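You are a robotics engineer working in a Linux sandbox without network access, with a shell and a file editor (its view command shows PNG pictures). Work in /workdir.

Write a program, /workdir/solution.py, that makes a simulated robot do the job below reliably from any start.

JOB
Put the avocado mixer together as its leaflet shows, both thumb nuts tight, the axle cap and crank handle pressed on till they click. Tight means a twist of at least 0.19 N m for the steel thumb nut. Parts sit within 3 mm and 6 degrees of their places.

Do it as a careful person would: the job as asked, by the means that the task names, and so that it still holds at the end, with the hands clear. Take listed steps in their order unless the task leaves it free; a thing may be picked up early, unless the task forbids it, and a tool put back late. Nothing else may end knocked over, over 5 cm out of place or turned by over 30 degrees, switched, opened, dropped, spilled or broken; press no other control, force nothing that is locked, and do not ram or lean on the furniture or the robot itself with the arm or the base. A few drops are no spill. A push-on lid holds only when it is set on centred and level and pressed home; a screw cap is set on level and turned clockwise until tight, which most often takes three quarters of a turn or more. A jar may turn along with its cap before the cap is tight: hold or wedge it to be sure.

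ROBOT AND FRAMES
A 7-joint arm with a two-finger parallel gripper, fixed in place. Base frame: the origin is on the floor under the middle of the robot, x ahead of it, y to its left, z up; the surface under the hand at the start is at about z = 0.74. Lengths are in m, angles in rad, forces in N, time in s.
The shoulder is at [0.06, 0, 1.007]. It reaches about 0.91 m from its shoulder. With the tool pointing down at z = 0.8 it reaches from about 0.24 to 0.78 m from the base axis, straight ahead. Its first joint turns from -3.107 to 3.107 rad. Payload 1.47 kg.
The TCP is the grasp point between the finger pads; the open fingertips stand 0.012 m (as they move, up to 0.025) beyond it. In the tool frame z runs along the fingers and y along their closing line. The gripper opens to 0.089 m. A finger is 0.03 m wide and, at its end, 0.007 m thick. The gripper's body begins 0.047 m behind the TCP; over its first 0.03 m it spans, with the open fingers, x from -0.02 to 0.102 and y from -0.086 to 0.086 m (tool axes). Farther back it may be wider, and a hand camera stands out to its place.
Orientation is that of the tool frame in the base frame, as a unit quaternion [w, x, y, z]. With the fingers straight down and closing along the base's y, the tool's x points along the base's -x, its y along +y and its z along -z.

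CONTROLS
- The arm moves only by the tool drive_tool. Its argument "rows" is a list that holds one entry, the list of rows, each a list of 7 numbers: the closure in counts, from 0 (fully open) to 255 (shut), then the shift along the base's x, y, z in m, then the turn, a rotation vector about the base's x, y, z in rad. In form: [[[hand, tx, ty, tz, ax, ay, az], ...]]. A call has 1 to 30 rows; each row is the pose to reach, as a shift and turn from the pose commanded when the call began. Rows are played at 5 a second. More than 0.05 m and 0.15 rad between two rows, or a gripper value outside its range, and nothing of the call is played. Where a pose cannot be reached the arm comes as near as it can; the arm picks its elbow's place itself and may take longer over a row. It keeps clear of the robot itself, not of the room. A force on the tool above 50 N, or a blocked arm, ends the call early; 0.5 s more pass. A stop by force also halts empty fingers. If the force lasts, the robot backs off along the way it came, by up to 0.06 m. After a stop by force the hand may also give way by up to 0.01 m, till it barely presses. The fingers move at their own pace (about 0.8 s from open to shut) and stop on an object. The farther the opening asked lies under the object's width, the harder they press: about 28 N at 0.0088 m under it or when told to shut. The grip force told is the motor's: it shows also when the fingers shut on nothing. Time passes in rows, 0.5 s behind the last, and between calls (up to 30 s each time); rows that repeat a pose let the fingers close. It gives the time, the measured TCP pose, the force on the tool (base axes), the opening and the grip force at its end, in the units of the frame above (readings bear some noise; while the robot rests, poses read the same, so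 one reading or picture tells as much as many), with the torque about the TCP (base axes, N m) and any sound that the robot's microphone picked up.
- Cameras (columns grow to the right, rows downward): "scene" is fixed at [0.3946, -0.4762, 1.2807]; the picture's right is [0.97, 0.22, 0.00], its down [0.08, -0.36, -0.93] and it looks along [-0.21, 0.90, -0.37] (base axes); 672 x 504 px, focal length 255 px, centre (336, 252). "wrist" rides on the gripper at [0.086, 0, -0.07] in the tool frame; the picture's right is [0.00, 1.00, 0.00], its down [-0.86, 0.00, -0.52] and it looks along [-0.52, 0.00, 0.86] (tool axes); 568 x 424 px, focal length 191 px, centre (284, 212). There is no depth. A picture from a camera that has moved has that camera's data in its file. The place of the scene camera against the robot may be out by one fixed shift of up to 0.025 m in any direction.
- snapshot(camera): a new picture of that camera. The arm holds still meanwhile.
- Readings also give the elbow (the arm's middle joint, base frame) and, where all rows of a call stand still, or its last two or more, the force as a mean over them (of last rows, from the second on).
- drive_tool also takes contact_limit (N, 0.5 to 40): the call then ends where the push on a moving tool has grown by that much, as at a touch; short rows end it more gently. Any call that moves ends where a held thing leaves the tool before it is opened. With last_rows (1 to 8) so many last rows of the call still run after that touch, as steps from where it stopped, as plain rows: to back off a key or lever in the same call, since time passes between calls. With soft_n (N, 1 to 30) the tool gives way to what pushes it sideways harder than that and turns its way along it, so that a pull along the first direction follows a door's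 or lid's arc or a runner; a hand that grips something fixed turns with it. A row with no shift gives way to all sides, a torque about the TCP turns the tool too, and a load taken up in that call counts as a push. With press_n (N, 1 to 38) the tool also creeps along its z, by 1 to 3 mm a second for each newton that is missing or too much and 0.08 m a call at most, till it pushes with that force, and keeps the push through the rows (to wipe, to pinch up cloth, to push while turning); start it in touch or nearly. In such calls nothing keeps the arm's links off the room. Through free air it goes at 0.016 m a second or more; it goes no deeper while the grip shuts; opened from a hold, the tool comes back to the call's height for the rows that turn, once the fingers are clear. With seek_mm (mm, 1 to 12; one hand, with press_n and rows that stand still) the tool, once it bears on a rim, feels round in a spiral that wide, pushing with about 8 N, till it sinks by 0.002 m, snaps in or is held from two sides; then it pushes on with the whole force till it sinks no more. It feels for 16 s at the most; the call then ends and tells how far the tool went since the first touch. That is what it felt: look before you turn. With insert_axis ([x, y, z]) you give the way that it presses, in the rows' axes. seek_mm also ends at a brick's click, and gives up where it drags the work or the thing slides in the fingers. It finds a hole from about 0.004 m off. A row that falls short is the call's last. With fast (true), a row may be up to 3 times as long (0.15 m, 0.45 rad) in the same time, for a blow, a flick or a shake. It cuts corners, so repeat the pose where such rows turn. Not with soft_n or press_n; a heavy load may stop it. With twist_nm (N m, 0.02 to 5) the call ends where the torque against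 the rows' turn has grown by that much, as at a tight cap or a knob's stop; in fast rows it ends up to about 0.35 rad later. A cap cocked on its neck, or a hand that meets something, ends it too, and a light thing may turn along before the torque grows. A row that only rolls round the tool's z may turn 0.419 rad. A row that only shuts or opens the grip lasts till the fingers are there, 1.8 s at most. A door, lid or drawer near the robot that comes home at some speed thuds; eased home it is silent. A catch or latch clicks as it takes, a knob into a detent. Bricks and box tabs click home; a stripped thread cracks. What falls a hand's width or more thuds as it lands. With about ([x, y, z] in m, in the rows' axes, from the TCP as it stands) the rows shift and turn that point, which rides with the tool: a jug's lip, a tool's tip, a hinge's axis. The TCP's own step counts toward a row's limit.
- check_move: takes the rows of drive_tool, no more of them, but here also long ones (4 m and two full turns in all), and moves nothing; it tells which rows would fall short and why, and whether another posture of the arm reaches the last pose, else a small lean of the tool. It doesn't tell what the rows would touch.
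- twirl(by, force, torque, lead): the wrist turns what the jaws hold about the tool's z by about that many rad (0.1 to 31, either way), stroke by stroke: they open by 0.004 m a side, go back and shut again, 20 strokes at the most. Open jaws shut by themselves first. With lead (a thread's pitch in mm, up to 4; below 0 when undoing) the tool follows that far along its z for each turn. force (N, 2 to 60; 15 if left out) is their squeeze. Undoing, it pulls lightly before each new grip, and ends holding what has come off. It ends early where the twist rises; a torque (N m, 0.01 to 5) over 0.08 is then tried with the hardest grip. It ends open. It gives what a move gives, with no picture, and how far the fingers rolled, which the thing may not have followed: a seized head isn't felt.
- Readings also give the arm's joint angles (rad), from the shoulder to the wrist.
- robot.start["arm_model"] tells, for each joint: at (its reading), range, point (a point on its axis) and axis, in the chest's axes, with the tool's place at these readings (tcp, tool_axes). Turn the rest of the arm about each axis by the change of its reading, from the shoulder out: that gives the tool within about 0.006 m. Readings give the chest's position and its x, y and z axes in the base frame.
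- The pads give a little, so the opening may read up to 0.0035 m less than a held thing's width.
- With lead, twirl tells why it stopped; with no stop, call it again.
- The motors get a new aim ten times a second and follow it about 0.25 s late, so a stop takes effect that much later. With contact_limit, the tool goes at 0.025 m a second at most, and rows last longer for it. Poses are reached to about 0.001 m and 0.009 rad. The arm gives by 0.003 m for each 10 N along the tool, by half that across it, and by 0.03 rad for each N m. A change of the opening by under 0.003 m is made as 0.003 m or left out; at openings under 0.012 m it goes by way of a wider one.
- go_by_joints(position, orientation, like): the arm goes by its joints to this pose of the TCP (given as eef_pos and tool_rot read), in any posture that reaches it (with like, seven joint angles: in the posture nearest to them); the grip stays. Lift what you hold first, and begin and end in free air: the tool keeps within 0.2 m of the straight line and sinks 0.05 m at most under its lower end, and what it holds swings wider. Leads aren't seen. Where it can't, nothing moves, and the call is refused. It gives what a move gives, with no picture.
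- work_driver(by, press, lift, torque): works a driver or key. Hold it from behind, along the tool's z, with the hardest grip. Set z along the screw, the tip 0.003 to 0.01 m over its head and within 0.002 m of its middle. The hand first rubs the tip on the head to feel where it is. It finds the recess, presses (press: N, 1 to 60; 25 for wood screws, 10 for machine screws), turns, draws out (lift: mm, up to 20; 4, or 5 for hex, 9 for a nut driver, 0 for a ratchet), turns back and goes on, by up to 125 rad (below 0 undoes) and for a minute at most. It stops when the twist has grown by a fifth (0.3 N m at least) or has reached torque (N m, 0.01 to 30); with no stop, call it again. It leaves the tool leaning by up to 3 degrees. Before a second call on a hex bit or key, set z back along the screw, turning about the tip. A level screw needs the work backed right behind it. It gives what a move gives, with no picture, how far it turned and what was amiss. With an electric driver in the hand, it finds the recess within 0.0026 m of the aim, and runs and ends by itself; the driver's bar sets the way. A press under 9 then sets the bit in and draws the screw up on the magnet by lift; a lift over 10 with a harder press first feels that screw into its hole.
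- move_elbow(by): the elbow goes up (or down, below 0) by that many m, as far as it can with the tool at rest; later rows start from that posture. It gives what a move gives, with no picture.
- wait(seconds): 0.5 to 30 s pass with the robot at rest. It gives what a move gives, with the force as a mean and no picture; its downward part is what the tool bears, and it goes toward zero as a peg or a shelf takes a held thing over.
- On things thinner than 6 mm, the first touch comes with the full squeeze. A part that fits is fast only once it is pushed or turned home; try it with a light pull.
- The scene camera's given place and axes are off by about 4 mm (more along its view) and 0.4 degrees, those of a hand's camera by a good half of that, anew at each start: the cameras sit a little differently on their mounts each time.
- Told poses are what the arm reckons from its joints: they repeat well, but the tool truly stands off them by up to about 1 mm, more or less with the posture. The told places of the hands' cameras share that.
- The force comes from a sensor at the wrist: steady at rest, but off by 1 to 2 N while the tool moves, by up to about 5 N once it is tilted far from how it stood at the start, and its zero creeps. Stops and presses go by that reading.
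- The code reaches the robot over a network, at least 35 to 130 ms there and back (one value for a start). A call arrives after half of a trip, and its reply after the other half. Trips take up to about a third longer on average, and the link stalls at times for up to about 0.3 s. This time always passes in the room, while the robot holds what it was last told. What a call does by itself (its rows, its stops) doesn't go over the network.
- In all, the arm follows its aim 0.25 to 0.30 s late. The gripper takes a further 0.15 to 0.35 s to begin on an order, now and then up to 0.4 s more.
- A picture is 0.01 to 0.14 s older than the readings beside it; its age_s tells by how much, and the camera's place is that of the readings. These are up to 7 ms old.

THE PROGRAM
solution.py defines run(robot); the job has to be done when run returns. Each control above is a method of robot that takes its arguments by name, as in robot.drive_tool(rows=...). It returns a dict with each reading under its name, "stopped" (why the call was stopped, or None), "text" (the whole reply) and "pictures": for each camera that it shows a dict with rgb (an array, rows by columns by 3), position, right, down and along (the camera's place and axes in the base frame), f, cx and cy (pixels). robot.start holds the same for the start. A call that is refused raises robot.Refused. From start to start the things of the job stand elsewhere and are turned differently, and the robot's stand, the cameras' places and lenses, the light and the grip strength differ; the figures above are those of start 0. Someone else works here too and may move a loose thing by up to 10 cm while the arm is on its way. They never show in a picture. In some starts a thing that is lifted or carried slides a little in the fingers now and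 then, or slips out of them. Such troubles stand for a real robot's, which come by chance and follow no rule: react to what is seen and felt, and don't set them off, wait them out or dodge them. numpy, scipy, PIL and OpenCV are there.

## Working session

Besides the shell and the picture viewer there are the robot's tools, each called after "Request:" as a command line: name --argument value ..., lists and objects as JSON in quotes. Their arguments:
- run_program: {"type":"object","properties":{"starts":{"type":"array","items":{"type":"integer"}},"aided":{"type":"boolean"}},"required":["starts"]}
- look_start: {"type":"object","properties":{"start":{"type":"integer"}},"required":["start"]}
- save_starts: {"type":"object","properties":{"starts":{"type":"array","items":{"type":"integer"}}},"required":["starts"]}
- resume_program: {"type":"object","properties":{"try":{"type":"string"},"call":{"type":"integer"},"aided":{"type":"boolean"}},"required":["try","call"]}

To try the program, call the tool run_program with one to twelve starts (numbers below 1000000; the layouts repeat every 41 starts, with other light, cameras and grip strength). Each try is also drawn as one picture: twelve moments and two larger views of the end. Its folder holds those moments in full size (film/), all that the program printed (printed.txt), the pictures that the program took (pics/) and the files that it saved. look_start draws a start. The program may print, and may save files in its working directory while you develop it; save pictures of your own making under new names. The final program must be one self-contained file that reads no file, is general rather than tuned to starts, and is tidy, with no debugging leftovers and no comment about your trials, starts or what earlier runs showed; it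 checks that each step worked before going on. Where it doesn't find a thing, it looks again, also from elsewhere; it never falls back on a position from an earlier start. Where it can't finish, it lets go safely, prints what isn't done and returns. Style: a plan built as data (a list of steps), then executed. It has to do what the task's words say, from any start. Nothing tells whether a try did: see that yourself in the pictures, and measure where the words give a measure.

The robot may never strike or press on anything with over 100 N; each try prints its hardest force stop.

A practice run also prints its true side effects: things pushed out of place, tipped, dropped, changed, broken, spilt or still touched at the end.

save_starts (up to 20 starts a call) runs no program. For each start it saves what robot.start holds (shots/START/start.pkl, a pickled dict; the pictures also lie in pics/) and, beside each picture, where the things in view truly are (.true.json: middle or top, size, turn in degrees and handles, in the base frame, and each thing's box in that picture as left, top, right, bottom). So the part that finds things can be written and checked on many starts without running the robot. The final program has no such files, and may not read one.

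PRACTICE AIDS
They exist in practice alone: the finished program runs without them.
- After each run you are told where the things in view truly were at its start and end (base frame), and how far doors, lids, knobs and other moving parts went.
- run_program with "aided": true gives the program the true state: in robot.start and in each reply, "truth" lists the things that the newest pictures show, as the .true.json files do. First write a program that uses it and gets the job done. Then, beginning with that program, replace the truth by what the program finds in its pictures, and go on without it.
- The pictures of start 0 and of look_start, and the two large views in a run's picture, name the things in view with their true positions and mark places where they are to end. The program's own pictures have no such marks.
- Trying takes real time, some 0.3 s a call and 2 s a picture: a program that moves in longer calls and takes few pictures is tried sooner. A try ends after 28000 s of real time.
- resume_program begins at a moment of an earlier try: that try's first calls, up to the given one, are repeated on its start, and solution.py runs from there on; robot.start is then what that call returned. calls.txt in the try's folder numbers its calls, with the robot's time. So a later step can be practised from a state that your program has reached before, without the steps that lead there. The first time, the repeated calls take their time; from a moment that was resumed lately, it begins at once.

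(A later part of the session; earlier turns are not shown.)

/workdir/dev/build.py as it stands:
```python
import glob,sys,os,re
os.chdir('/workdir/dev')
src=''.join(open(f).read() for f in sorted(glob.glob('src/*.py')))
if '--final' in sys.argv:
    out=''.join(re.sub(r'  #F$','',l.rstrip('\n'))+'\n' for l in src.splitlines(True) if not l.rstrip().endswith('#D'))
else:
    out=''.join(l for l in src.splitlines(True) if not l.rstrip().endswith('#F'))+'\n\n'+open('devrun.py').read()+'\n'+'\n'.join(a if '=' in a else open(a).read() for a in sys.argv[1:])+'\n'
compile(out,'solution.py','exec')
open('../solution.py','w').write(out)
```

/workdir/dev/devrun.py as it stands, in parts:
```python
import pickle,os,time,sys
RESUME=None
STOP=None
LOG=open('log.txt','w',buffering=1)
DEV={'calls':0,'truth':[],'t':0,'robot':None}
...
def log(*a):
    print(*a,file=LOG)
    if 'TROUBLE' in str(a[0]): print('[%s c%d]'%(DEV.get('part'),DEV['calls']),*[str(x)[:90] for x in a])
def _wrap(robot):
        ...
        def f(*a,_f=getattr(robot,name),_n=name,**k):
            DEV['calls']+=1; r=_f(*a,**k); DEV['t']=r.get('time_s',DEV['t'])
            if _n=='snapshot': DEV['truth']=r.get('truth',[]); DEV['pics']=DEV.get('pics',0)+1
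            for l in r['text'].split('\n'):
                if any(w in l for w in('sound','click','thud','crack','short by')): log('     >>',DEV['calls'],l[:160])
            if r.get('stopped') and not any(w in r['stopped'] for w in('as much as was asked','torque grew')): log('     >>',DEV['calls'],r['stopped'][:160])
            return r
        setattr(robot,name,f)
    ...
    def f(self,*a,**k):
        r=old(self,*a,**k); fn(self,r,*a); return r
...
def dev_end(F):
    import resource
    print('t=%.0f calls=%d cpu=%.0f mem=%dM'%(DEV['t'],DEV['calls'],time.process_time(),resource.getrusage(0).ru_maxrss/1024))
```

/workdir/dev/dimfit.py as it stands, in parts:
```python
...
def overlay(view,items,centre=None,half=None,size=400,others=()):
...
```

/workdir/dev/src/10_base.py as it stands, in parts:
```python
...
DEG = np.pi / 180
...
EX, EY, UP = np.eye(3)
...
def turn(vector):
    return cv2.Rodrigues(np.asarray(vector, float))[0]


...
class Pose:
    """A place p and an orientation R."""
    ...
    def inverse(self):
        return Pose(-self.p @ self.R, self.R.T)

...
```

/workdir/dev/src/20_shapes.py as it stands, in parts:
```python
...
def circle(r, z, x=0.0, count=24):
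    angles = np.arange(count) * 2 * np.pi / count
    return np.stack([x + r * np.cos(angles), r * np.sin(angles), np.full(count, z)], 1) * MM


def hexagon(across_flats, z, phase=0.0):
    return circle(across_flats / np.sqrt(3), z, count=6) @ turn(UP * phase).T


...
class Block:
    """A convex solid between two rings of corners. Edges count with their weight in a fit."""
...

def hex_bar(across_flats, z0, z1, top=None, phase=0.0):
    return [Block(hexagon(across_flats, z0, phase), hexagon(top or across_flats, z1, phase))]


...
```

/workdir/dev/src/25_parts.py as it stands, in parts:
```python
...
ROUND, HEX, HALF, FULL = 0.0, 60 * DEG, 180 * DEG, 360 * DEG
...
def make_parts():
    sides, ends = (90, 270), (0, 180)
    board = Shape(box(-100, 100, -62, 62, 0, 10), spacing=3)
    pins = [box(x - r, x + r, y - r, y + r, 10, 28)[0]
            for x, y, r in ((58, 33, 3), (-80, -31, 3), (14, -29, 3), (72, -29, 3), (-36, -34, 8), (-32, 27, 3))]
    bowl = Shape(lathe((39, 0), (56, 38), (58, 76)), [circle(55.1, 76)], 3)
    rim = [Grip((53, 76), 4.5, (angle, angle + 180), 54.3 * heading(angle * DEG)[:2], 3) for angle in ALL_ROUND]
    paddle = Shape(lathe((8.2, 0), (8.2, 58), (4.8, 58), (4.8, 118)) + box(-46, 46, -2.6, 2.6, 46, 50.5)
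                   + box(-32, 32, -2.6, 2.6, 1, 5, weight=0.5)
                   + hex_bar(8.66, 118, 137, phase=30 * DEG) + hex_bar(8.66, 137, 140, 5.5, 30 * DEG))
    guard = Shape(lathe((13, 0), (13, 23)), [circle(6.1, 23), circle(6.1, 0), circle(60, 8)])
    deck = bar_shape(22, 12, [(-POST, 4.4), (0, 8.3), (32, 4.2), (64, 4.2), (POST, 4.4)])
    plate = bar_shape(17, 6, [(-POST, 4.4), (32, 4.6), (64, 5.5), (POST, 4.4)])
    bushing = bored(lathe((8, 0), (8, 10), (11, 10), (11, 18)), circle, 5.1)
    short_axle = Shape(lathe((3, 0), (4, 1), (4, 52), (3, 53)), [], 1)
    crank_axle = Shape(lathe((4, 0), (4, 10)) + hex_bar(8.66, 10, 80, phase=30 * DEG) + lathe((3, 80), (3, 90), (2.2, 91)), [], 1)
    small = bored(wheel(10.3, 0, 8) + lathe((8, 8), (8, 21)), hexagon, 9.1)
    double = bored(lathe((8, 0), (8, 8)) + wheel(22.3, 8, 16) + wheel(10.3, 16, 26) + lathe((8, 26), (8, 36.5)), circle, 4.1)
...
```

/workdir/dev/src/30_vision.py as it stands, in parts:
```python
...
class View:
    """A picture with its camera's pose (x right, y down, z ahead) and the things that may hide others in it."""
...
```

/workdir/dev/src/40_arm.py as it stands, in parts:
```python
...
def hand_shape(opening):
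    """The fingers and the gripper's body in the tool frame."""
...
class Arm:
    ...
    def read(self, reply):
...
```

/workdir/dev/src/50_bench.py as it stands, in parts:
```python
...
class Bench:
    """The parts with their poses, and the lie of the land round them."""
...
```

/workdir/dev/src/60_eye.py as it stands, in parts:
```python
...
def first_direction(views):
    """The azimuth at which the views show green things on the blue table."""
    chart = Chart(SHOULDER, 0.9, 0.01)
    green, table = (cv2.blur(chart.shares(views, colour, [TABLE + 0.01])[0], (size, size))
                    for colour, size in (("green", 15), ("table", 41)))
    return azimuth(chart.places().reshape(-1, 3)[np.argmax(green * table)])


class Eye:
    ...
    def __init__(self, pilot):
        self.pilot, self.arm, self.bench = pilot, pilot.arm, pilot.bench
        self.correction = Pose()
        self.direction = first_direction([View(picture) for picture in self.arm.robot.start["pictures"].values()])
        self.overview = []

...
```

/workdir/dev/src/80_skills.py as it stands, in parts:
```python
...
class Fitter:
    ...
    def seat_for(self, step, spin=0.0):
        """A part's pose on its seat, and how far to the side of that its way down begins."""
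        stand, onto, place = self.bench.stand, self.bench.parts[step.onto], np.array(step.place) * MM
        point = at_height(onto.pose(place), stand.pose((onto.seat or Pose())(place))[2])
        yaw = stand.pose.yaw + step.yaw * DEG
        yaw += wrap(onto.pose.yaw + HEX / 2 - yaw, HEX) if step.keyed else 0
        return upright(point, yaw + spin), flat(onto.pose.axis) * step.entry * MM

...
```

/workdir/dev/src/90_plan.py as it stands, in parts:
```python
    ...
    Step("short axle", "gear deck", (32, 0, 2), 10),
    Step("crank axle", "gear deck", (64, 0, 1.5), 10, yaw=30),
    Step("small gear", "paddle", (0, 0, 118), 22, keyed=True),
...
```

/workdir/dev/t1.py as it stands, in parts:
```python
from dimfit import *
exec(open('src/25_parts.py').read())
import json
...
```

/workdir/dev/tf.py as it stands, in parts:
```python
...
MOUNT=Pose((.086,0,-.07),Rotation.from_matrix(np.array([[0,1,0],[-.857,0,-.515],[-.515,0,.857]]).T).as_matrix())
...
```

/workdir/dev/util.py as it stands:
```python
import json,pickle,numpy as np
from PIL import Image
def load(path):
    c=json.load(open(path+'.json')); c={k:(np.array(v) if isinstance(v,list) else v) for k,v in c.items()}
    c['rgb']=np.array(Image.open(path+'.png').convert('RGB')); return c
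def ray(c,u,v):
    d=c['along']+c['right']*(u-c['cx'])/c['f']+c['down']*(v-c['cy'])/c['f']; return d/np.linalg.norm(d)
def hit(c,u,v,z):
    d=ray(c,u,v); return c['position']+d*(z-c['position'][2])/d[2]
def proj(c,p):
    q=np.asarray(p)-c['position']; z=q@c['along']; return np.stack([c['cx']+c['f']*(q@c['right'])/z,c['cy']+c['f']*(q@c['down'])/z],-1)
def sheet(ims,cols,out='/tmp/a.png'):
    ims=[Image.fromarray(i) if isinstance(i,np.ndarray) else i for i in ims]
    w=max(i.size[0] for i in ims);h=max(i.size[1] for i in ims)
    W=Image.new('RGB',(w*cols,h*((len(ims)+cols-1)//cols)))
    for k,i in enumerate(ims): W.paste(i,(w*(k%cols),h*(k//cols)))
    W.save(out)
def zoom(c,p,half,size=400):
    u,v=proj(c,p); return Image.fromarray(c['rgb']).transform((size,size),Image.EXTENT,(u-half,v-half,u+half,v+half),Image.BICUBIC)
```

View /tmp/a.png

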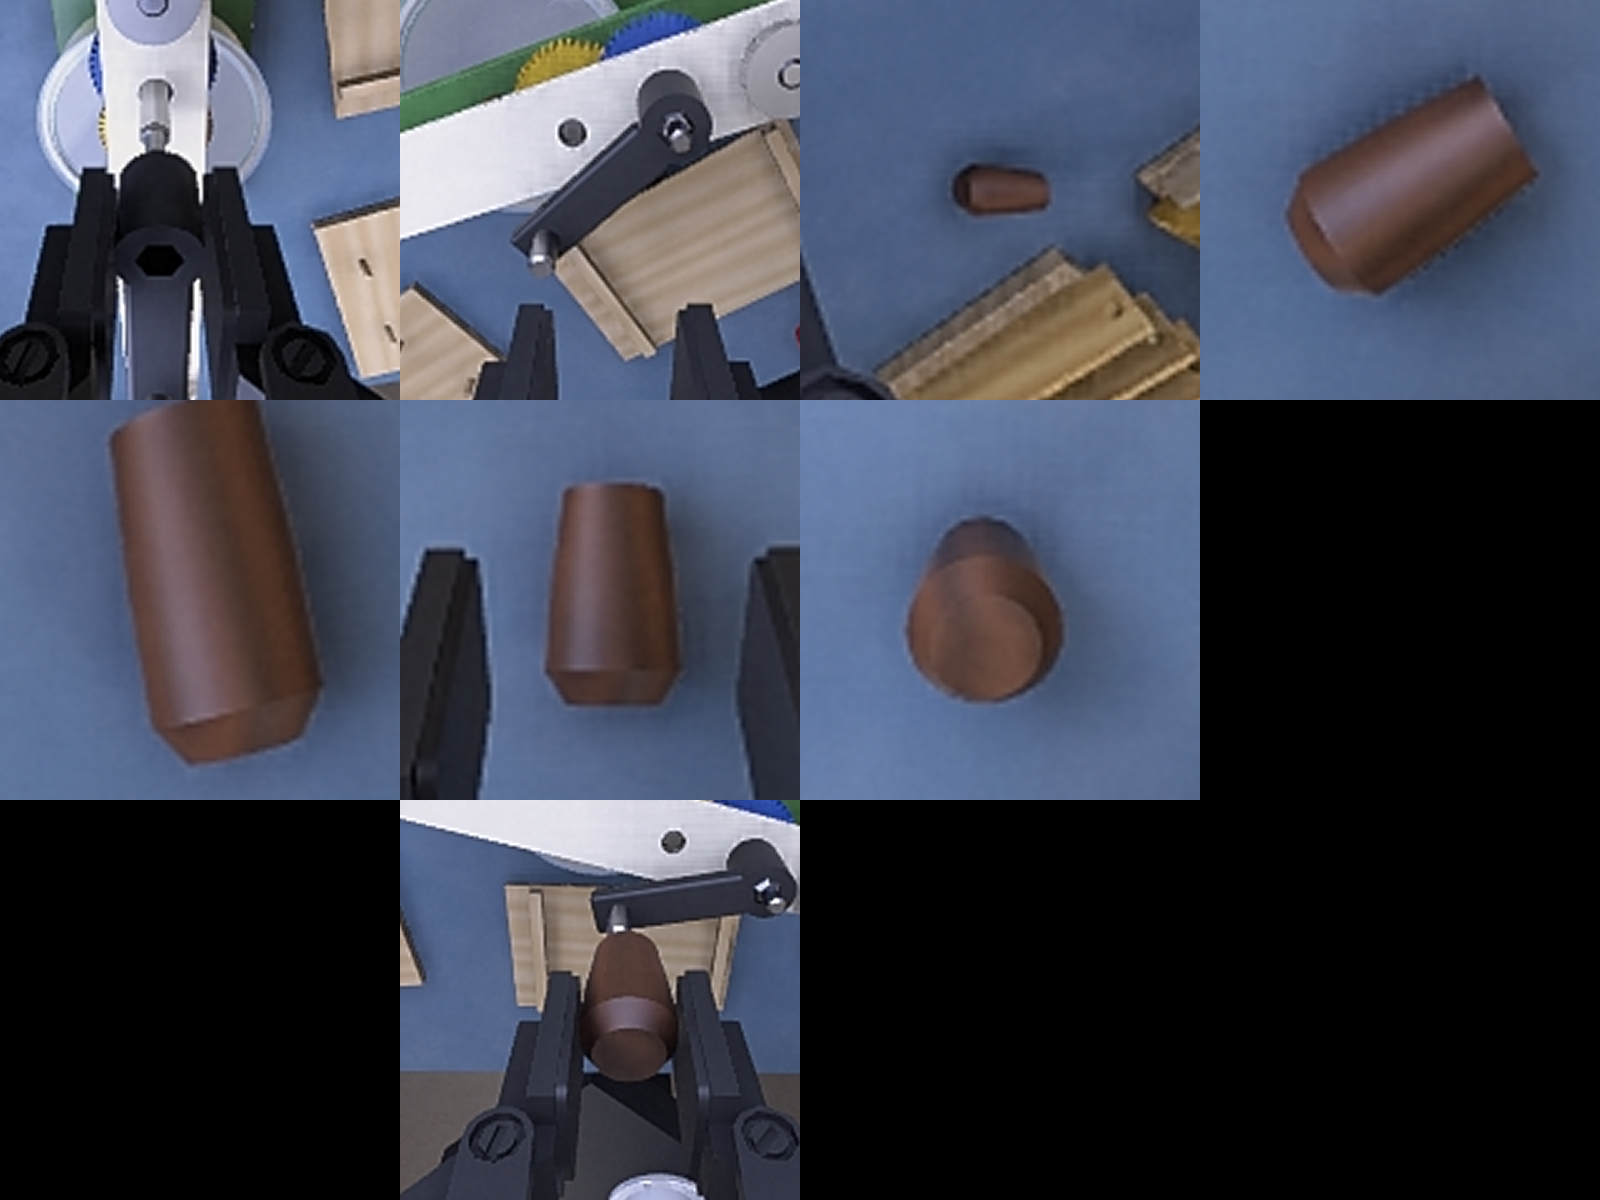

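```bash
cd /workdir/dev; ls ../runs/019_start1/pics | sed -n '85,112p' | tr '\n' ' '; grep -h ">>" ../runs/019_start*/log.txt | cut -c1-150 | sort | uniq -c | sort -rn | head -12; cat tf.py dimfit.py | head -70; python -c "
import json;print(json.load(open('/workdir/shots/1/pics/000_scene.true.json')) if 0 else '')"; ls ../shots/1/pics; sed -n '/== 3 /,$p' ../runs/019_start1/log.txt | sed -n '20,60p' | cut -c1-150
```

```text
176_wrist.json 176_wrist.png 184_wrist.json 184_wrist.png 186_wrist.json 186_wrist.png 188_wrist.json 188_wrist.png 190_wrist.json 190_wrist.png 192_wrist.json 192_wrist.png 198_wrist.json 198_wrist.png 200_wrist.json 200_wrist.png 202_wrist.json 202_wrist.png 204_wrist.json 204_wrist.png 222_wrist.json 222_wrist.png 224_wrist.json 224_wrist.png 227_wrist.json 227_wrist.png 229_wrist.json 229_wrist.png       1      >> 64 stopped in row 5: the held thing left the tool; the commanded pose is now the measured one
      1      >> 180 stopped in row 5: it sank and bears again, or is held from two sides; the commanded pose is now the measured one
from util import *
import glob,cv2,sys,time
exec(''.join(open(f).read() for f in sorted(glob.glob('src/*.py'))))
from dimfit import overlay
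def log(*a): print(*a)
MOUNT=Pose((.086,0,-.07),Rotation.from_matrix(np.array([[0,1,0],[-.857,0,-.515],[-.515,0,.857]]).T).as_matrix())
def views(run,op=.0888,pick=None):
    V=[]
    for f in sorted(glob.glob(f'../runs/{run}/pics/*wrist.png'))[pick or slice(None)]:
        p=load(f[:-4]); t=View(p).told@MOUNT.inverse(); V.append(View(p,Pose(),[(hand_shape(op),t)]))
    return V
TN={'stand':'mixer stand','bowl':'mixer bowl','paddle':'mashing paddle','bushing':'brass bushing','first sleeve':'spacer sleeve','second sleeve':'spacer sleeve','first nut':'steel thumb nut','second nut':'steel thumb nut','cap':'axle cap','handle':'crank handle'}
def centre(part,pose):
    c=pose(part.shape.corners); return (c.min(0)+c.max(0))/2
if __name__=='__main__':
  for s in map(int,sys.argv[1:]):
    T=pickle.load(open(f'../runs/009_start{s}/truth.pkl','rb')); V=views(f'009_start{s}'); P=make_parts()
    W=Chart(SHOULDER,1,.004); free=(W.shares(V,'table',[TABLE])[0]>.5).astype(np.uint8); free=cv2.morphologyEx(free,cv2.MORPH_OPEN,disc(2)); dist=cv2.distanceTransform(1-free,cv2.DIST_L2,3)*W.step
    allowed=lambda p:W.read(dist,p)<.07
    for part in P.values():
        if 'second' in part.name or part.home: continue
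        t0=time.time()
        G=matches(part,V,SHOULDER+.45*heading(55*DEG),.6,allowed,[],[TABLE+l*MM for l in part.levels]); G.sort(key=lambda g:-g[0]*g[1])
        tr=[np.array(t['centre']) for t in T if t['name']==TN.get(part.name,part.name)]
        if part.name=='stand':
            c,po=calibrate(part.shape,G[0][2],best_views(V,G[0][2].p,5))
            for v in V: v.pose=v.told@c
        print(s,part.name.ljust(13),'%.1fs'%(time.time()-t0),' '.join('%02.0f/%02.0f%s'%(100*a,100*b,'*%d'%(po.tilt/DEG) if any(np.linalg.norm((centre(part,po)-c)[:2])<.012 for c in tr) else '') for a,b,po in G[:7]),'' if tr else 'no truth')
# dev: fit ring sizes from multi-view pictures
from util import *
import glob,cv2,sys
exec(''.join(open(f).read() for f in ['src/10_base.py','src/20_shapes.py','src/30_vision.py']))
def pics(run,cam='wrist'): return [load(f[:-4]) for f in sorted(glob.glob(f'/workdir/runs/{run}*/pics/*{cam}.png'))]
def overlay(view,items,centre=None,half=None,size=400,others=()):
    sh,po=items[0]
    px=view.pixels(po(sh.corners)); c=(px.min(0)+px.max(0))/2 if centre is None else view.pixels(np.array(centre)); h=half or min(290,(px.max(0)-px.min(0)).max()/2*1.25+4)
    s=size/2/h
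    M=np.array([[s,0,size/2-s*c[0]],[0,s,size/2-s*c[1]]])
    im=cv2.warpAffine(view.smooth,M,(size,size),flags=cv2.INTER_CUBIC).clip(0,255); im=(255*(im/255)**.75).astype(np.uint8).copy()
    for sh,po in items:
        P,N,W=view.edges(sh,po,others)
        for q in view.pixels(po(P))*s+M[:,2]: cv2.circle(im,(int(q[0]*16),int(q[1]*16)),14,(0,255,0) if 1 else 0,-1,cv2.LINE_AA,4)
    return im
def joint(objs,cal=np.zeros(7),fitcal=True,iters=(3,2,1.5,1.5),fitdims=True):
    # objs: dict(make, dims(dict), free(list), pose, pics, dof)
    cal=cal.copy()
    def mk(pic,cal):
        v=View(pic,Pose(cal[:3]*MM,turn(cal[3:6]*MM))); v.f=v.f*(1+cal[6]*MM); return v
    for o in objs: o['views']=[mk(p,cal) for p in o['pics']]
    for reach in iters:
        J=[];G=[];W=[];cols=7
        for o in objs: o['col']=cols; cols+=6+len(o['free'])+3*len(o['pics'])
        prior=np.zeros(cols); prior[:7]=np.array([1/2.5]*3+[1/4.]*3+[1/3.]) if fitcal else 1e3; off=np.zeros(cols); off[:7]=cal if fitcal else 0
        for o in objs:
            sh=o['make'](**o['dims']); po=o['pose']; c0=o['col']; nf=len(o['free'])
            prior[c0:c0+6]=[1/s for s in o['dof']]; prior[c0+6:c0+6+nf]=1/3. if fitdims else 1e3; prior[c0+6+nf:c0+6+nf+3*len(o['pics'])]=1/.15
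            if 'z0' in o: off[c0+2]=(po.p[2]-o['z0'])/MM
            alts=[o['make'](**{**o['dims'],k:o['dims'][k]+.01}) for k in o['free']]
            for vi,v in enumerate(o['views']):
                v.pose=v.told@Pose(cal[:3]*MM,turn(cal[3:6]*MM)); v.f=190.6*(1+cal[6]*MM)
                P,N,w=v.edges(sh,po)
                if not len(P): continue
                X=po(P); px=v.pixels(X); g,s=v.nearest_edges(px,N,reach)
                j=np.zeros((len(P),cols))
                pull=np.stack([((v.pixels(X+1e-5*e)-px)*N).sum(1)/1e-5 for e in np.eye(3)],1)*MM
                j[:,:3]=-pull@v.pose.R; j[:,3:6]=-np.cross(X-v.pose.p,pull)@v.pose.R; j[:,6]=((px-v.centre)*N).sum(1)*MM
                j[:,c0:c0+3]=pull; j[:,c0+3:c0+6]=np.cross(X-po(sh.middle),pull)
                j[:,c0+6+nf+3*vi:c0+9+nf+3*vi]=pull
                eye=po.inverse()(v.pose.p)
                def allp(s): return np.vstack([l[0] for l in s.lines]+[along_line(a,b,s.spacing)[0] for bl in s.blocks if bl.round for a,b in bl.contour(eye)])

000_scene.json
000_scene.png
000_scene.true.json
000_wrist.json
000_wrist.png
000_wrist.true.json
   seat c191 p52 ERR [ 58.  108.4  94. ] tilt 0/178 dyaw -28.2 stand ERR [ 0.   0.4 -0. ] tilt 0/0 dyaw 0.4
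  TROUBLE it does not sit in its place
   search gear deck 0.14
   located c200 p56 [0.516 0.269 0.762] r 0.53 fit 0.43 ERR [ 32.1 -16.1  -1.8] tilt 3/178 dyaw -179.8
   plan gear deck 7 5.6 pitch 0 44 [-35.    0.    7.8] roll -55 84
   there? 0.34 of 0.35, fit 0.43 [-6.4  3.2  0. ]
   picked w 44.1 [-0.2  0.  -0.3] [ 0.3  0.2 -0.6]
   hold 0.35 0.35 [ 0.6 -0.3 -0.6] [ 0.6 -0.3 -0.6] [0.  0.3 0. ] [0.  0.3 0. ]
   in hand c207 p58 ERR [-20.   29.5  -1.5] tilt 0/179 dyaw -179.7
   stand stayed? 0.62 of 0.57
   gap 32.3 [-0.2  0.3] [-0.2  0.1  3.1] clicks 0
   seek 
   gap 28.2 [ 0.7 -1.8] [0.  0.5 1. ] clicks 0
   stand jump 0.7 fit 0.48
   seated? 0.05 0.19 [-1.2  0.2  1.7] [ 0.7 -0.7 62.3] tilt 0.9
   seat c225 p60 ERR [-16.8  27.5 -50. ] tilt 0/162 dyaw -179.5 stand ERR [ 0.2  0.5 -0. ] tilt 0/0 dyaw 0.5
  TROUBLE it does not sit in its place
   search gear deck 0.59
   located c238 p66 [0.691 0.449 0.746] r 0.77 fit 0.61 ERR [ 0.2  0.5 -0. ] tilt 0/180 dyaw -0.3
   plan gear deck 7 inf
   plan gear deck 31 inf
   plan gear deck 13 inf
  TROUBLE there is no way to take it to its place
   search gear deck 0.59
   located c243 p68 [0.691 0.45  0.746] r 0.77 fit 0.61 ERR [-0.1  0.5 -0. ] tilt 0/180 dyaw 179.6
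   plan gear deck 7 inf
   plan gear deck 31 inf
   plan gear deck 13 inf
  TROUBLE there is no way to take it to its place
   search gear deck 0.59
   located c248 p70 [0.691 0.449 0.746] r 0.77 fit 0.61 ERR [-0.1  0.3 -0. ] tilt 0/180 dyaw -0.3
   plan gear deck 7 inf
   plan gear deck 31 inf
   plan gear deck 13 inf
  TROUBLE there is no way to take it to its place
```

```bash
cd /workdir/dev; cat > rl.py <<'E'
# helpers for looking at a run's pictures: pic(run,n) is the n-th snapshot (p-number in the log)
from tf import *
def files(run): return [f[:-4] for f in sorted(glob.glob(f'/workdir/runs/{run}/pics/*wrist.png'),key=lambda f:int(f.split('/')[-1].split('_')[0]))]
def state(run,k):
    s=pickle.load(open(f'/workdir/runs/{run}/state{k}.pkl','rb')); B=Bench(); M=np.load(f'/workdir/runs/{run}/maps.npz')
    B.top,B.bare,B.searched,B.ground=(M[k] for k in('top','bare','searched','ground'))
    P=lambda r:r and Pose(*r)
    for n,(po,se,h,fit,ls) in s['parts'].items():
        p=B.parts[n]; p.pose,p.seat,p.handled,p.fit,p.last_seen=P(po),P(se),h,fit,ls
    return B,P(s['corr']),s
def view(run,n,corr=Pose(),op=.03,extra=(),first=0):
    fs=files(run); p=load(fs[n-first-(0 if fs[0].split('/')[-1].startswith('000') else 1)]); t=View(p).told@MOUNT.inverse()
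    v=View(p,corr,[(hand_shape(op),t),*extra]); v.tool=t; return v
E
python - <<'E'
from rl import *
run='019_start1'; print(files(run)[:2],len(files(run)))
B,c,s=state(run,3); d=B.parts['gear deck']; print(d.pose.p,d.pose.tilt/DEG,d.pose.yaw/DEG)
V=[view(run,n,c,.033) for n in (44,45,46,47)]
sheet([overlay(v,[(d.shape,d.pose)],size=640) for v in V[:3]]+[V[3].smooth.astype(np.uint8)],2)
E
```

```text
['/workdir/runs/019_start1/pics/000_wrist', '/workdir/runs/019_start1/pics/006_wrist'] 71
[0.53754137 0.24990182 0.74862748] 4.945717493299322 -35.947403839629764
```

View /tmp/a.png

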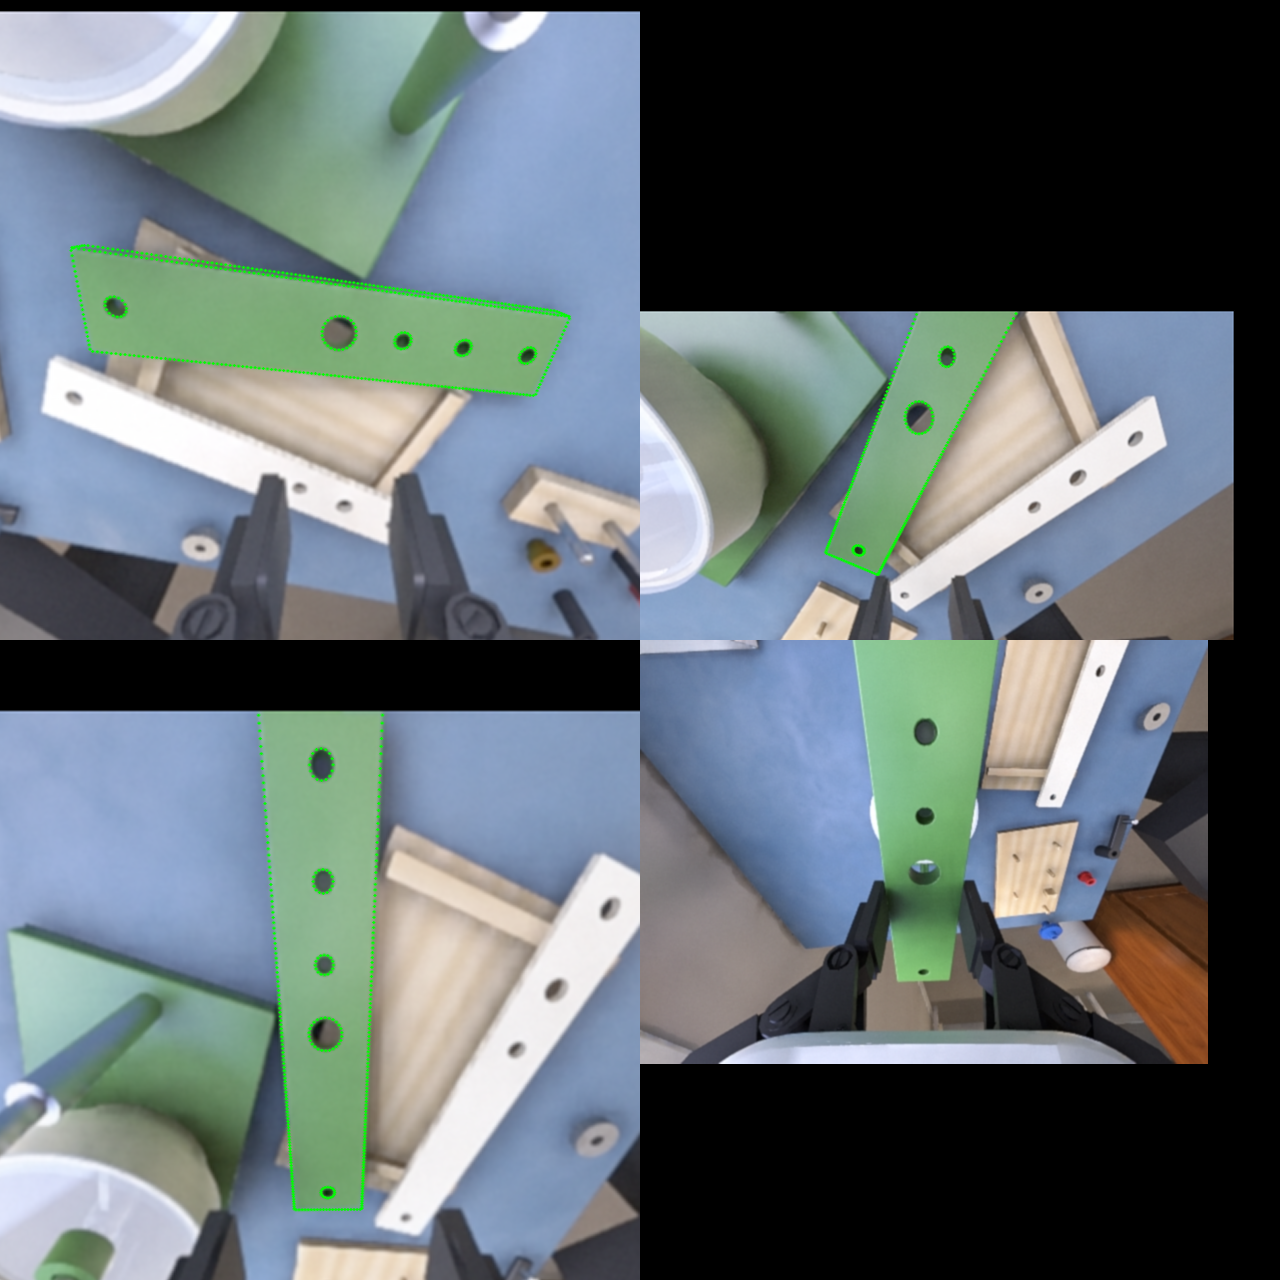

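```bash
cd /workdir/dev; python - <<'E'
import re
def sub(f,a,b,n=1):
    s=open(f).read(); assert s.count(a)>=1,(f,a); open(f,'w').write(s.replace(a,b) if n==0 else s.replace(a,b,n))
sub('src/20_shapes.py','''def hexagon(across_flats, z, phase=0.0):
    return circle(across_flats / np.sqrt(3), z, count=6) @ turn(UP * phase).T''','''def hexagon(across_flats, z):
    """Its flats face along x."""
    return circle(across_flats / np.sqrt(3), z, count=6) @ turn(UP * 30 * DEG).T''')
sub('src/20_shapes.py','''def hex_bar(across_flats, z0, z1, top=None, phase=0.0):
    return [Block(hexagon(across_flats, z0, phase), hexagon(top or across_flats, z1, phase))]''','''def hex_bar(across_flats, z0, z1, top=None):
    return [Block(hexagon(across_flats, z0), hexagon(top or across_flats, z1))]''')
sub('src/25_parts.py',', phase=30 * DEG)',')',0)
sub('src/25_parts.py','5.5, 30 * DEG)','5.5)')
sub('src/80_skills.py','onto.pose.yaw + HEX / 2 - yaw','onto.pose.yaw - yaw')
sub('src/90_plan.py',', 10, yaw=30)',', 10)')
sub('devrun.py',"""            for l in r['text'].split('\\n'):
                if any(w in l for w in('sound','click','thud','crack','short by')): log('     >>',DEV['calls'],l[:160])
""","""            if _n=='snapshot': pickle.dump((DEV['pics'],DEV['calls'],r['eef_pos'],r['tool_rot'],r['gripper_width'],DEV['truth']),SHOTS); SHOTS.flush()
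            for key in r:
                if key not in SEEN: SEEN.add(key); log('     key',DEV['calls'],key,str(r[key])[:100])
            for l in r['text'].split('\\n'):
                head=' '.join(re.findall('[a-z_]+',l)[:3])
                if head not in SEEN or any(w in l for w in('sound','click','thud','crack','short by')): SEEN.add(head); log('     >>',DEV['calls'],l[:160])
""")
sub('devrun.py',"RESUME=None\n","import re\nSEEN=set()\nSHOTS=open('shots.pkl','wb')\n")
sub('src/60_eye.py',"""first_direction([View(picture) for picture in self.arm.robot.start["pictures"].values()])""","""first_direction([View(picture) for picture in self.arm.robot.start["pictures"].values()])""")
E
grep -n "hexagon\|hex_bar" src/*.py | cut -c1-170; python build.py TRIES=1
```

```text
src/20_shapes.py:8:def hexagon(across_flats, z):
src/20_shapes.py:64:def hex_bar(across_flats, z0, z1, top=None):
src/20_shapes.py:65:    return [Block(hexagon(across_flats, z0), hexagon(top or across_flats, z1))]
src/25_parts.py:100:                   + hex_bar(8.66, 118, 137) + hex_bar(8.66, 137, 140, 5.5))
src/25_parts.py:106:    crank_axle = Shape(lathe((4, 0), (4, 10)) + hex_bar(8.66, 10, 80) + lathe((3, 80), (3, 90), (2.2, 91)), [], 1)
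src/25_parts.py:107:    small = bored(wheel(10.3, 0, 8) + lathe((8, 8), (8, 21)), hexagon, 9.1)
src/25_parts.py:109:    drive = bored(lathe((8, 0), (8, 18)) + wheel(22.3, 18, 26) + lathe((8, 26), (8, 36.5)), hexagon, 9.1)
src/25_parts.py:113:                  + lathe((3.9, 25.3), (3.9, 40.5), (2.9, 42), x=52, weight=0.5), [hexagon(9, 26), hexagon(9, 0)], 1)
src/35_finder.py:157:    """A hexagonal part's pose, turned about its axis to where the corners show."""
src/80_skills.py:13:    yaw: its turn (deg) on the stand; keyed: it has to match the hexagon that it goes on.
src/80_skills.py:179:        """Tries the part at other turns about its axis till it drops on its hexagon."""
```

Request:
resume_program --try "019_start0" --call 625 --aided true

```text
start 0: the program crashed; ended at 1021 s after 3 calls; force stops 0; side effects: none; picture: runs/020_start0/film.png
truly, at the start (base frame, m): mixer stand middle [0.415, 0.445, 0.831], turned -59.0 degrees; mixer bowl middle [0.3, 0.689, 0.778], turned 84.0 degrees; splash guard middle [0.546, 0.288, 0.751], turned -46.0 degrees; mashing paddle middle [0.108, 0.57, 0.82], turned -39.0 degrees; gear deck middle [0.331, 0.338, 0.761], turned -46.0 degrees; top plate middle [0.277, 0.287, 0.758], turned -46.0 degrees; short axle middle [0.444, 0.193, 0.772], turned -69.0 degrees; crank axle middle [0.462, 0.149, 0.791], turned -69.0 degrees; brass bushing middle [0.477, 0.007, 0.749], turned -86.0 degrees; double gear middle [0.164, 0.292, 0.758], turned -137.0 degrees; drive gear middle [0.352, 0.108, 0.758], turned 41.0 degrees; spacer sleeve middle [0.452, 0.055, 0.759], turned -12.0 degrees; spacer sleeve middle [0.568, 0.172, 0.759], turned 130.0 degrees; crank arm middle [-0.043, 0.499, 0.755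], turned -127.0 degrees; steel thumb nut middle [0.667, 0.169, 0.747], turned -121.0 degrees; steel thumb nut middle [0.549, 0.071, 0.747], turned -136.0 degrees
truly, at the end (base frame, m): mixer stand middle [0.415, 0.445, 0.831], turned -59.0 degrees; mixer bowl middle [0.415, 0.445, 0.788], turned 147.0 degrees; splash guard middle [0.416, 0.445, 0.831], turned -30.0 degrees; gear deck middle [0.415, 0.444, 0.858], turned -59.0 degrees; top plate middle [0.415, 0.444, 0.905], turned -59.0 degrees; double gear middle [0.431, 0.417, 0.882], turned -107.0 degrees; drive gear middle [0.448, 0.389, 0.882], turned 89.0 degrees; spacer sleeve middle [0.466, 0.359, 0.883], turned -139.0 degrees; crank arm middle [-0.043, 0.499, 0.755], turned -127.0 degrees; steel thumb nut middle [0.466, 0.359, 0.914], turned -41.0 degrees; axle cap middle [0.249, 0.202, 0.747], turned -19.0 degrees; crank handle middle [0.613, 0.09, 0.752], turned -12.0 degrees; peg board middle [0.117, 0.527, 0.754], turned -39.0 degrees; plate rest middle [0.303, 0.312, 0.747], turned -46.0 degrees
Traceback (most recent call last):
  File "solution.py", line 2113, in run
    trouble = attempt(fitter, fitter.fit, left[0])
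  File "solution.py", line 2093, in attempt
    return action(*arguments)
  File "solution.py", line 2021, in fit
    spin = self.fetch(part, step)
  File "solution.py", line 1854, in fetch
    self.eye.locate(part)
    ~~~~~~~~~~~~~~~^^^^^^
  File "solution.py", line 2158, in f
    r=old(self,*a,**k); fn(self,r,*a); return r
  File "solution.py", line 1401, in locate
    if self.examine(part, self.look_at(at_height(spot, part.pose(part.shape.corners)[:, 2].max()))):
                          ~~~~~~~~~~~~^^^^^^^^^^^^^^^^^^^^^^^^^^^^^^^^^^^^^^^^^^^^^^^^^^^^^^^^^^^^
  File "solution.py", line 1289, in look_at
    return self.shoot_from(self.viewpoint(point, outward + way * 35 * DEG, beyond, height, relief)
           ~~~~~~~~~~~~~~~^^^^^^^^^^^^^^^^^^^^^^^^^^^^^^^^^^^^^^^^^^^^^^^^^^^^^^^^^^^^^^^^^^^^^^^^
  File "solution.py", line 1282, in shoot_from
    views.append(self.shoot())
                 ~~~~~~~~~~^^
  File "solution.py", line 1261, in shoot
    return View(self.arm.robot.snapshot(camera="wrist")["pictures"]["wrist"], self.correction, screens)
                ~~~~~~~~~~~~~~~~~~~~~~~^^^^^^^^^^^^^^^^
  File "solution.py", line 2140, in f
    if _n=='snapshot': pickle.dump((DEV['pics'],DEV['calls'],r['eef_pos'],r['tool_rot'],r['gripper_width'],DEV['truth']),SHOTS); SHOTS.flush()
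                                                             ~^^^^^^^^^^^
KeyError: 'eef_pos'
```

```bash
cd /workdir/dev; sed -i "s/r\['eef_pos'\],r\['tool_rot'\],r\['gripper_width'\],DEV\['truth'\]/DEV['truth']/" devrun.py; python build.py TRIES=1
```

```text
(no output)
```

Request:
resume_program --try "019_start0" --call 625 --aided true

```text
start 0: the program ran to its end; ended at 1146 s after 79 calls; force stops 0; side effects: none; picture: runs/021_start0/film.png
truly, at the start (base frame, m): mixer stand middle [0.415, 0.445, 0.831], turned -59.0 degrees; mixer bowl middle [0.3, 0.689, 0.778], turned 84.0 degrees; splash guard middle [0.546, 0.288, 0.751], turned -46.0 degrees; mashing paddle middle [0.108, 0.57, 0.82], turned -39.0 degrees; gear deck middle [0.331, 0.338, 0.761], turned -46.0 degrees; top plate middle [0.277, 0.287, 0.758], turned -46.0 degrees; short axle middle [0.444, 0.193, 0.772], turned -69.0 degrees; crank axle middle [0.462, 0.149, 0.791], turned -69.0 degrees; brass bushing middle [0.477, 0.007, 0.749], turned -86.0 degrees; double gear middle [0.164, 0.292, 0.758], turned -137.0 degrees; drive gear middle [0.352, 0.108, 0.758], turned 41.0 degrees; spacer sleeve middle [0.452, 0.055, 0.759], turned -12.0 degrees; spacer sleeve middle [0.568, 0.172, 0.759], turned 130.0 degrees; crank arm middle [-0.043, 0.499, 0.755], turned -127.0 degrees; steel thumb nut middle [0.667, 0.169, 0.747], turned -121.0 degrees; steel thumb nut middle [0.549, 0.071, 0.747], turned -136.0 degrees
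truly, at the end (base frame, m): mixer stand middle [0.415, 0.445, 0.831], turned -59.0 degrees; mixer bowl middle [0.415, 0.445, 0.788], turned 147.0 degrees; splash guard middle [0.416, 0.445, 0.831], turned -30.0 degrees; mashing paddle middle [0.415, 0.445, 0.824], turned -66.0 degrees; gear deck middle [0.415, 0.444, 0.858], turned -59.0 degrees; top plate middle [0.415, 0.444, 0.905], turned -59.0 degrees; double gear middle [0.431, 0.417, 0.882], turned -107.0 degrees; drive gear middle [0.447, 0.389, 0.882], turned 88.0 degrees; spacer sleeve middle [0.466, 0.359, 0.883], turned -139.0 degrees; crank arm middle [0.423, 0.403, 0.928], turned 150.0 degrees; steel thumb nut middle [0.466, 0.359, 0.914], turned -41.0 degrees; axle cap middle [0.249, 0.202, 0.747], turned -19.0 degrees; crank handle middle [0.399, 0.416, 0.951], turned 124.0 degrees; plate rest middle [0.303, 0.312, 0.747], turned -46.0 degrees; axle holder middle [0.453, 0.171, 0.748], turned -69.0 degrees; peg board middle [0.117, 0.527, 0.754], turned -39.0 degrees
[handle c702]   TROUBLE it did not click
t=1146 calls=704 cpu=5 mem=217M
Stopped at the handle: it did not click. Not fitted: handle, cap.
```

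```bash
cd /workdir/runs; d=$(ls -d 0* | tail -1); echo $d; cut -c1-200 $d/log.txt
```

```text
021_start0
resumed /workdir/runs/020_start0/state15.pkl
== 15 crank arm call 625 t=1016 cpu=1
     key 626 stopped None
     key 626 text time_s: 1019.5
eef_pos: [-0.0559, 0.4692, 0.8248]
tool_rot: [0.001, 0.834, 0.551, -0.001]
wrist_forc
     key 626 time_s 1019.5
     key 626 eef_pos [-0.0559, 0.4692, 0.8248]
     key 626 tool_rot [0.001, 0.834, 0.551, -0.001]
     key 626 wrist_force [0.2, -0.2, 0.3]
     key 626 ft_torque [0.01, 0.04, -0.01]
     key 626 gripper_width 0.0332
     key 626 gripper_force 0.1
     key 626 joint angles [1.049, 0.353, 0.787, 2.159, -0.36, 0.764, 0.904]
     key 626 elbow [0.0951, 0.1359, 1.2692]
     key 626 joints allow a turn about the tool's z of [2.269, -4.363]
     key 626 chest position [-0.0, -0.0, 1.0072]
     key 626 chest axes [[1.0, 0.0, 0.0], [0.0, 1.0, 0.0], [0.0, 0.0, 1.0]]
     key 626 truth [{'name': 'mixer stand', 'centre': [0.415, 0.445, 0.831], 'size': [0.232, 0.12, 0.182], 'yaw': -59.0
     key 626 pictures {}
     >> 626 joints allow a turn about the tool's z of: [2.269, -4.363]
     key 627 out of reach, approached as far as the arm can row 1
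     >> 627 out of reach, approached as far as the arm can: row 1
     key 628 taken 
   search crank arm 0.44
   located c631 p117 [-0.043  0.499  0.754] r 0.51 fit 0.58 ERR [ 1.   0.6 -0.4] tilt 19/19 dyaw -0.3
   plan crank arm 7 2.8 pitch 0 20 [ 0.  0. 17.] roll -47 -76
   there? 0.57 of 0.57, fit 0.58 [0. 0. 0.]
     key 635 mean force [-0.57, 0.68, 0.44]
   picked w 20.0 [-0.2  0.  -0.1] [-0.6  0.7  0.4]
   hold 0.58 0.58 [ 0.4 -0.   0.3] [-0.   0.   0.7] [-0.   0.6  0. ] [-0.   0.4  0. ]
   in hand c638 p119 ERR [-1.   0.2 -0.4] tilt 0/1 dyaw -0.1
   stand stayed? 0.58 of 0.55
     key 641 stopped in row 11 the force on the tool changed by as much as was asked; the commanded pose now lies on the row's line
     >> 641 stopped in row 11: the force on the tool changed by as much as was asked; the commanded pose now lies on the row's line, as far along as the tool got
   gap -1.0 [0.3 0.2] [0.1 0.3 0.9] clicks 0
   stand jump 0.5 fit 0.55
   seated? 0.63 0.63 [ 0.8  0.6 -0.5] [ 0.8  0.6 -0.4] tilt 1.6
   seat c647 p121 ERR [-0.7  0.1  1. ] tilt 0/2 dyaw -0.3 stand ERR [ 0.3 -0.5 -0. ] tilt 0/0 dyaw -0.3
== 16 handle call 647 t=1053 cpu=3
   search handle 0.53
   located c651 p123 [0.613 0.089 0.751] r 0.56 fit 0.61 ERR [ 0.6  0.1 -0.3] tilt 87/87
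   plan handle 7 inf
   plan handle 31 3.8 pitch -45 25.6 [ 0.  0. 31.] roll -23 78
   there? 0.59 of 0.59, fit 0.61 [ 0.8 -0.8  0. ]
   picked w 25.7 [-0.1 -0.  -0.3] [1.6 0.3 2. ]
   search handle 0.58
   located c667 p126 [0.61  0.094 0.76 ] r 0.56 fit 0.62 ERR [ 0.5 -0.5 -0. ] tilt 0/0
   plan handle 7 0.0 pitch 0 25.6 [ 0.  0. 31.] roll 5 -5
   there? 0.61 of 0.61, fit 0.62 [0.8 0.  0. ]
   picked w 25.7 [-0.4 -0.   0.1] [ 0.1  0.  -0. ]
   hold 0.59 0.58 [ 0.4 -0.3 -0.2] [ 0.4 -0.3 -0.2] [ 0.1 -0.6  0. ] [ 0.1 -0.8 -0. ]
   in hand c674 p128 ERR [ 0.6 -0.7 -0.2] tilt 0/0
   stand stayed? 0.58 of 0.55
     key 677 stopped in row 6 the force on the tool changed by as much as was asked; the commanded pose now lies on the row's line
   gap -0.2 [-0.9  1. ] [-0.5 -0.   0.9] clicks 0
     key 684 stopped in row 3 the force on the tool changed by as much as was asked; the commanded pose now lies on the row's line
   press 14 gap -1.4 [-2.3  0.5  5.5] clicks 0
   press 14 gap -2.2 [-2.9  0.6  8.1] clicks 0
   press 14 gap -2.6 [-3.1  1.   9.8] clicks 0
   press 14 gap -2.8 [-3.3  0.8 10.8] clicks 0
     key 689 heard snap
     >> 689 heard: snap
   press 21 gap -4.2 [-4.   1.2 13.1] clicks 0
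   press 21 gap -4.2 [-4.6  0.9 15.7] clicks 0
   press 21 gap -4.4 [-3.7  2.  16.8] clicks 0
   press 21 gap -4.7 [-3.8  1.9 18. ] clicks 0
   press 28 gap -5.2 [-4.5  1.  22.3] clicks 0
   press 28 gap -5.4 [-3.5  1.3 23.2] clicks 0
   press 28 gap -5.5 [-3.9  0.7 26. ] clicks 0
   press 35 gap -6.0 [-3.3  1.  27.9] clicks 0
   press 35 gap -6.2 [-3.7  1.2 30.8] clicks 0
   press 35 gap -6.4 [-3.9  1.  32.2] clicks 0
   press 42 gap -6.8 [-3.6  0.7 35.6] clicks 0
   press 42 gap -7.1 [-3.5  0.7 36.9] clicks 0
   press 42 gap -7.2 [-3.2  1.3 39. ] clicks 0
  TROUBLE it did not click
```

```bash
cd /workdir/runs; for d in 015_start0 016_start0 017_start0; do echo "== $d"; tail -22 $d/printed.txt | cut -c1-170; done; grep -n "twist\|ft_torque" 017_start0/solution.py | tail -8 | cut -c1-220; grep "turn .* True" 019_start6/log.txt
```

```text
== 015_start0
gripper_force: 27.9
joint angles: [1.323, 0.548, -0.372, 1.422, 0.208, 1.208, -0.934]
elbow: [0.126, 0.1839, 1.232]
joints allow a turn about the tool's z of: [4.363, -2.269]
chest position: [-0.0, -0.0, 1.0072]
chest axes: [[1.0, 0.0, 0.0], [0.0, 1.0, 0.0], [0.0, 0.0, 1.0]]
open t=741 dz=-0.20 yaw 46.0 F [0.09 0.33 0.70] [-0.06, 0.03, -0.02] w=32.7 None {}
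time_s: 755.6
eef_pos: [0.3664, 0.5331, 0.935]
tool_rot: [-0.001, 0.741, 0.672, 0.002]
wrist_force: [0.4, 0.2, 0.3]
mean force: [0.33, 0.2, 0.43]
ft_torque: [-0.03, 0.06, -0.01]
gripper_width: 0.0397
gripper_force: 0.0
joint angles: [1.353, 0.553, -0.41, 1.422, 0.227, 1.208, -0.555]
elbow: [0.123, 0.1861, 1.231]
chest position: [-0.0, -0.0, 1.0072]
chest axes: [[1.0, 0.0, 0.0], [0.0, 1.0, 0.0], [0.0, 0.0, 1.0]]
fingers rolled: 0.297
strokes: 2
stopped: the twist at the wrist rose to the torque asked for
== 016_start0
set t=243 dz=8.30 yaw -5.6 F [0.28 0.14 0.29] [-0.03, 0.02, -0.01] w=14.0 None {}
touch t=244 dz=6.90 yaw -5.6 F [0.20 -0.10 0.50] [-0.01, 0.06, -0.01] w=14.0 stopped in row 2: the force on the tool changed by {}
10 t=246 dz=6.80 yaw -5.6 F [-2.49 -3.03 8.88] [-0.07, 0.1, 0.0] w=14.0 None {}
15 t=247 dz=6.70 yaw -5.6 F [-3.48 -3.80 13.92] [-0.18, 0.1, -0.02] w=14.0 None {}
20 t=249 dz=6.10 yaw -5.6 F [-4.56 -4.89 18.67] [-0.2, 0.17, -0.01] w=14.0 None {}
25 t=250 dz=5.70 yaw -5.6 F [-6.81 -7.52 24.21] [-0.31, 0.17, -0.01] w=14.3 None {}
30 t=252 dz=3.20 yaw -5.6 F [-7.98 -9.00 27.66] [-0.27, 0.17, 0.0] w=14.3 None {}
35 t=254 dz=3.00 yaw -5.5 F [-8.74 -9.86 33.78] [-0.29, 0.2, -0.01] w=14.9 None {}
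Traceback (most recent call last):
  File "solution.py", line 716, in run
    a.move(a.aim.shifted(UP*.03))
    ~~~~~~^^^^^^^^^^^^^^^^^^^^^^^
  File "solution.py", line 590, in move
    self.follow(self.line(goal, step))
    ~~~~~~~~~~~^^^^^^^^^^^^^^^^^^^^^^^
  File "solution.py", line 595, in follow
    raise Trouble(f"the arm did not get there ({self.reply['stopped'] or 'out of reach'})")
<run_path>.Trouble: the arm did not get there (stopped in row 1: the held thing left the tool; the commanded pose is now the measured one)
== 017_start0
start yaw 174.8 [-0.05 0.02 0.03 -0.02 -0.02] w=25.1 None [(-82.0, 0.914)]
tight yaw 168.1 [0.10 0.05 -0.08 0.04 -0.04] w=25.1 None [(-89.0, 0.914)]
tight yaw 161.4 [0.13 0.11 0.06 -0.05 -0.02] w=25.1 None [(-95.0, 0.914)]
tight yaw 154.5 [0.26 0.09 0.07 0.08 0.01] w=25.1 None [(-100.0, 0.914)]
tight yaw 147.8 [0.29 0.12 0.19 0.12 0.10] w=25.1 None [(-104.0, 0.914)]
tight yaw 140.8 [0.31 0.23 0.19 0.08 0.06] w=25.7 None [(-105.0, 0.914)]
tight yaw 133.6 [0.20 0.03 0.07 0.03 -0.02] w=25.9 None [(-106.0, 0.914)]
tight yaw 126.6 [0.11 0.03 -0.03 -0.09 -0.05] w=25.7 None [(-106.0, 0.914)]
tight yaw 119.8 [0.19 0.08 0.04 0.06 -0.01] w=25.1 None [(-106.0, 0.914)]
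tight yaw 113.4 [0.34 0.23 0.20 0.15 0.18] w=25.7 None [(-106.0, 0.914)]
open yaw 112.8 [-0.01 -0.01] w=33.5 None [(-106.0, 0.914)]
.0, 0.0], [0.0, 0.0, 1.0]]
fingers rolled: 0.367
strokes: 2
stopped: the twist at the wrist rose to the torque asked for
twirl yaw 84.6 [-0.01 -0.01] w=38.3 None [(-107.0, 0.914)]
n: [-0.0, -0.0, 1.0072]
chest axes: [[1.0, 0.0, 0.0], [0.0, 1.0, 0.0], [0.0, 0.0, 1.0]]
fingers rolled: 1.501
strokes: 2
twirl yaw -1.5 [-0.02 -0.02] w=38.3 None [(-108.0, 0.914)]
713:        tz=[a.reply['ft_torque'][2]]
714:        for i in range(n): a.rest(); tz.append(a.reply['ft_torque'][2])
   turn 81 0.11 True -0.05 [-1.2 -3.1  1.3] [0.  0.1 0. ]
   turn 16 0.27 True -0.06 [0.6 0.9 0.9] [-0.1 -0.5  0. ]
   turn 14 0.27 True -0.17 [0.3 0.7 1.1] [-0.   0.3  0. ]
   turn 88 0.11 True -0.17 [0.5 0.3 0.9] [-0.  -0.2  0. ]
   turn 6 0.27 True -0.15 [-0.2  0.1  0.5] [-0.  -0.2  0. ]
   turn 4 0.27 True -0.19 [0.6 1.2 0.2] [0.  0.2 0. ]
```

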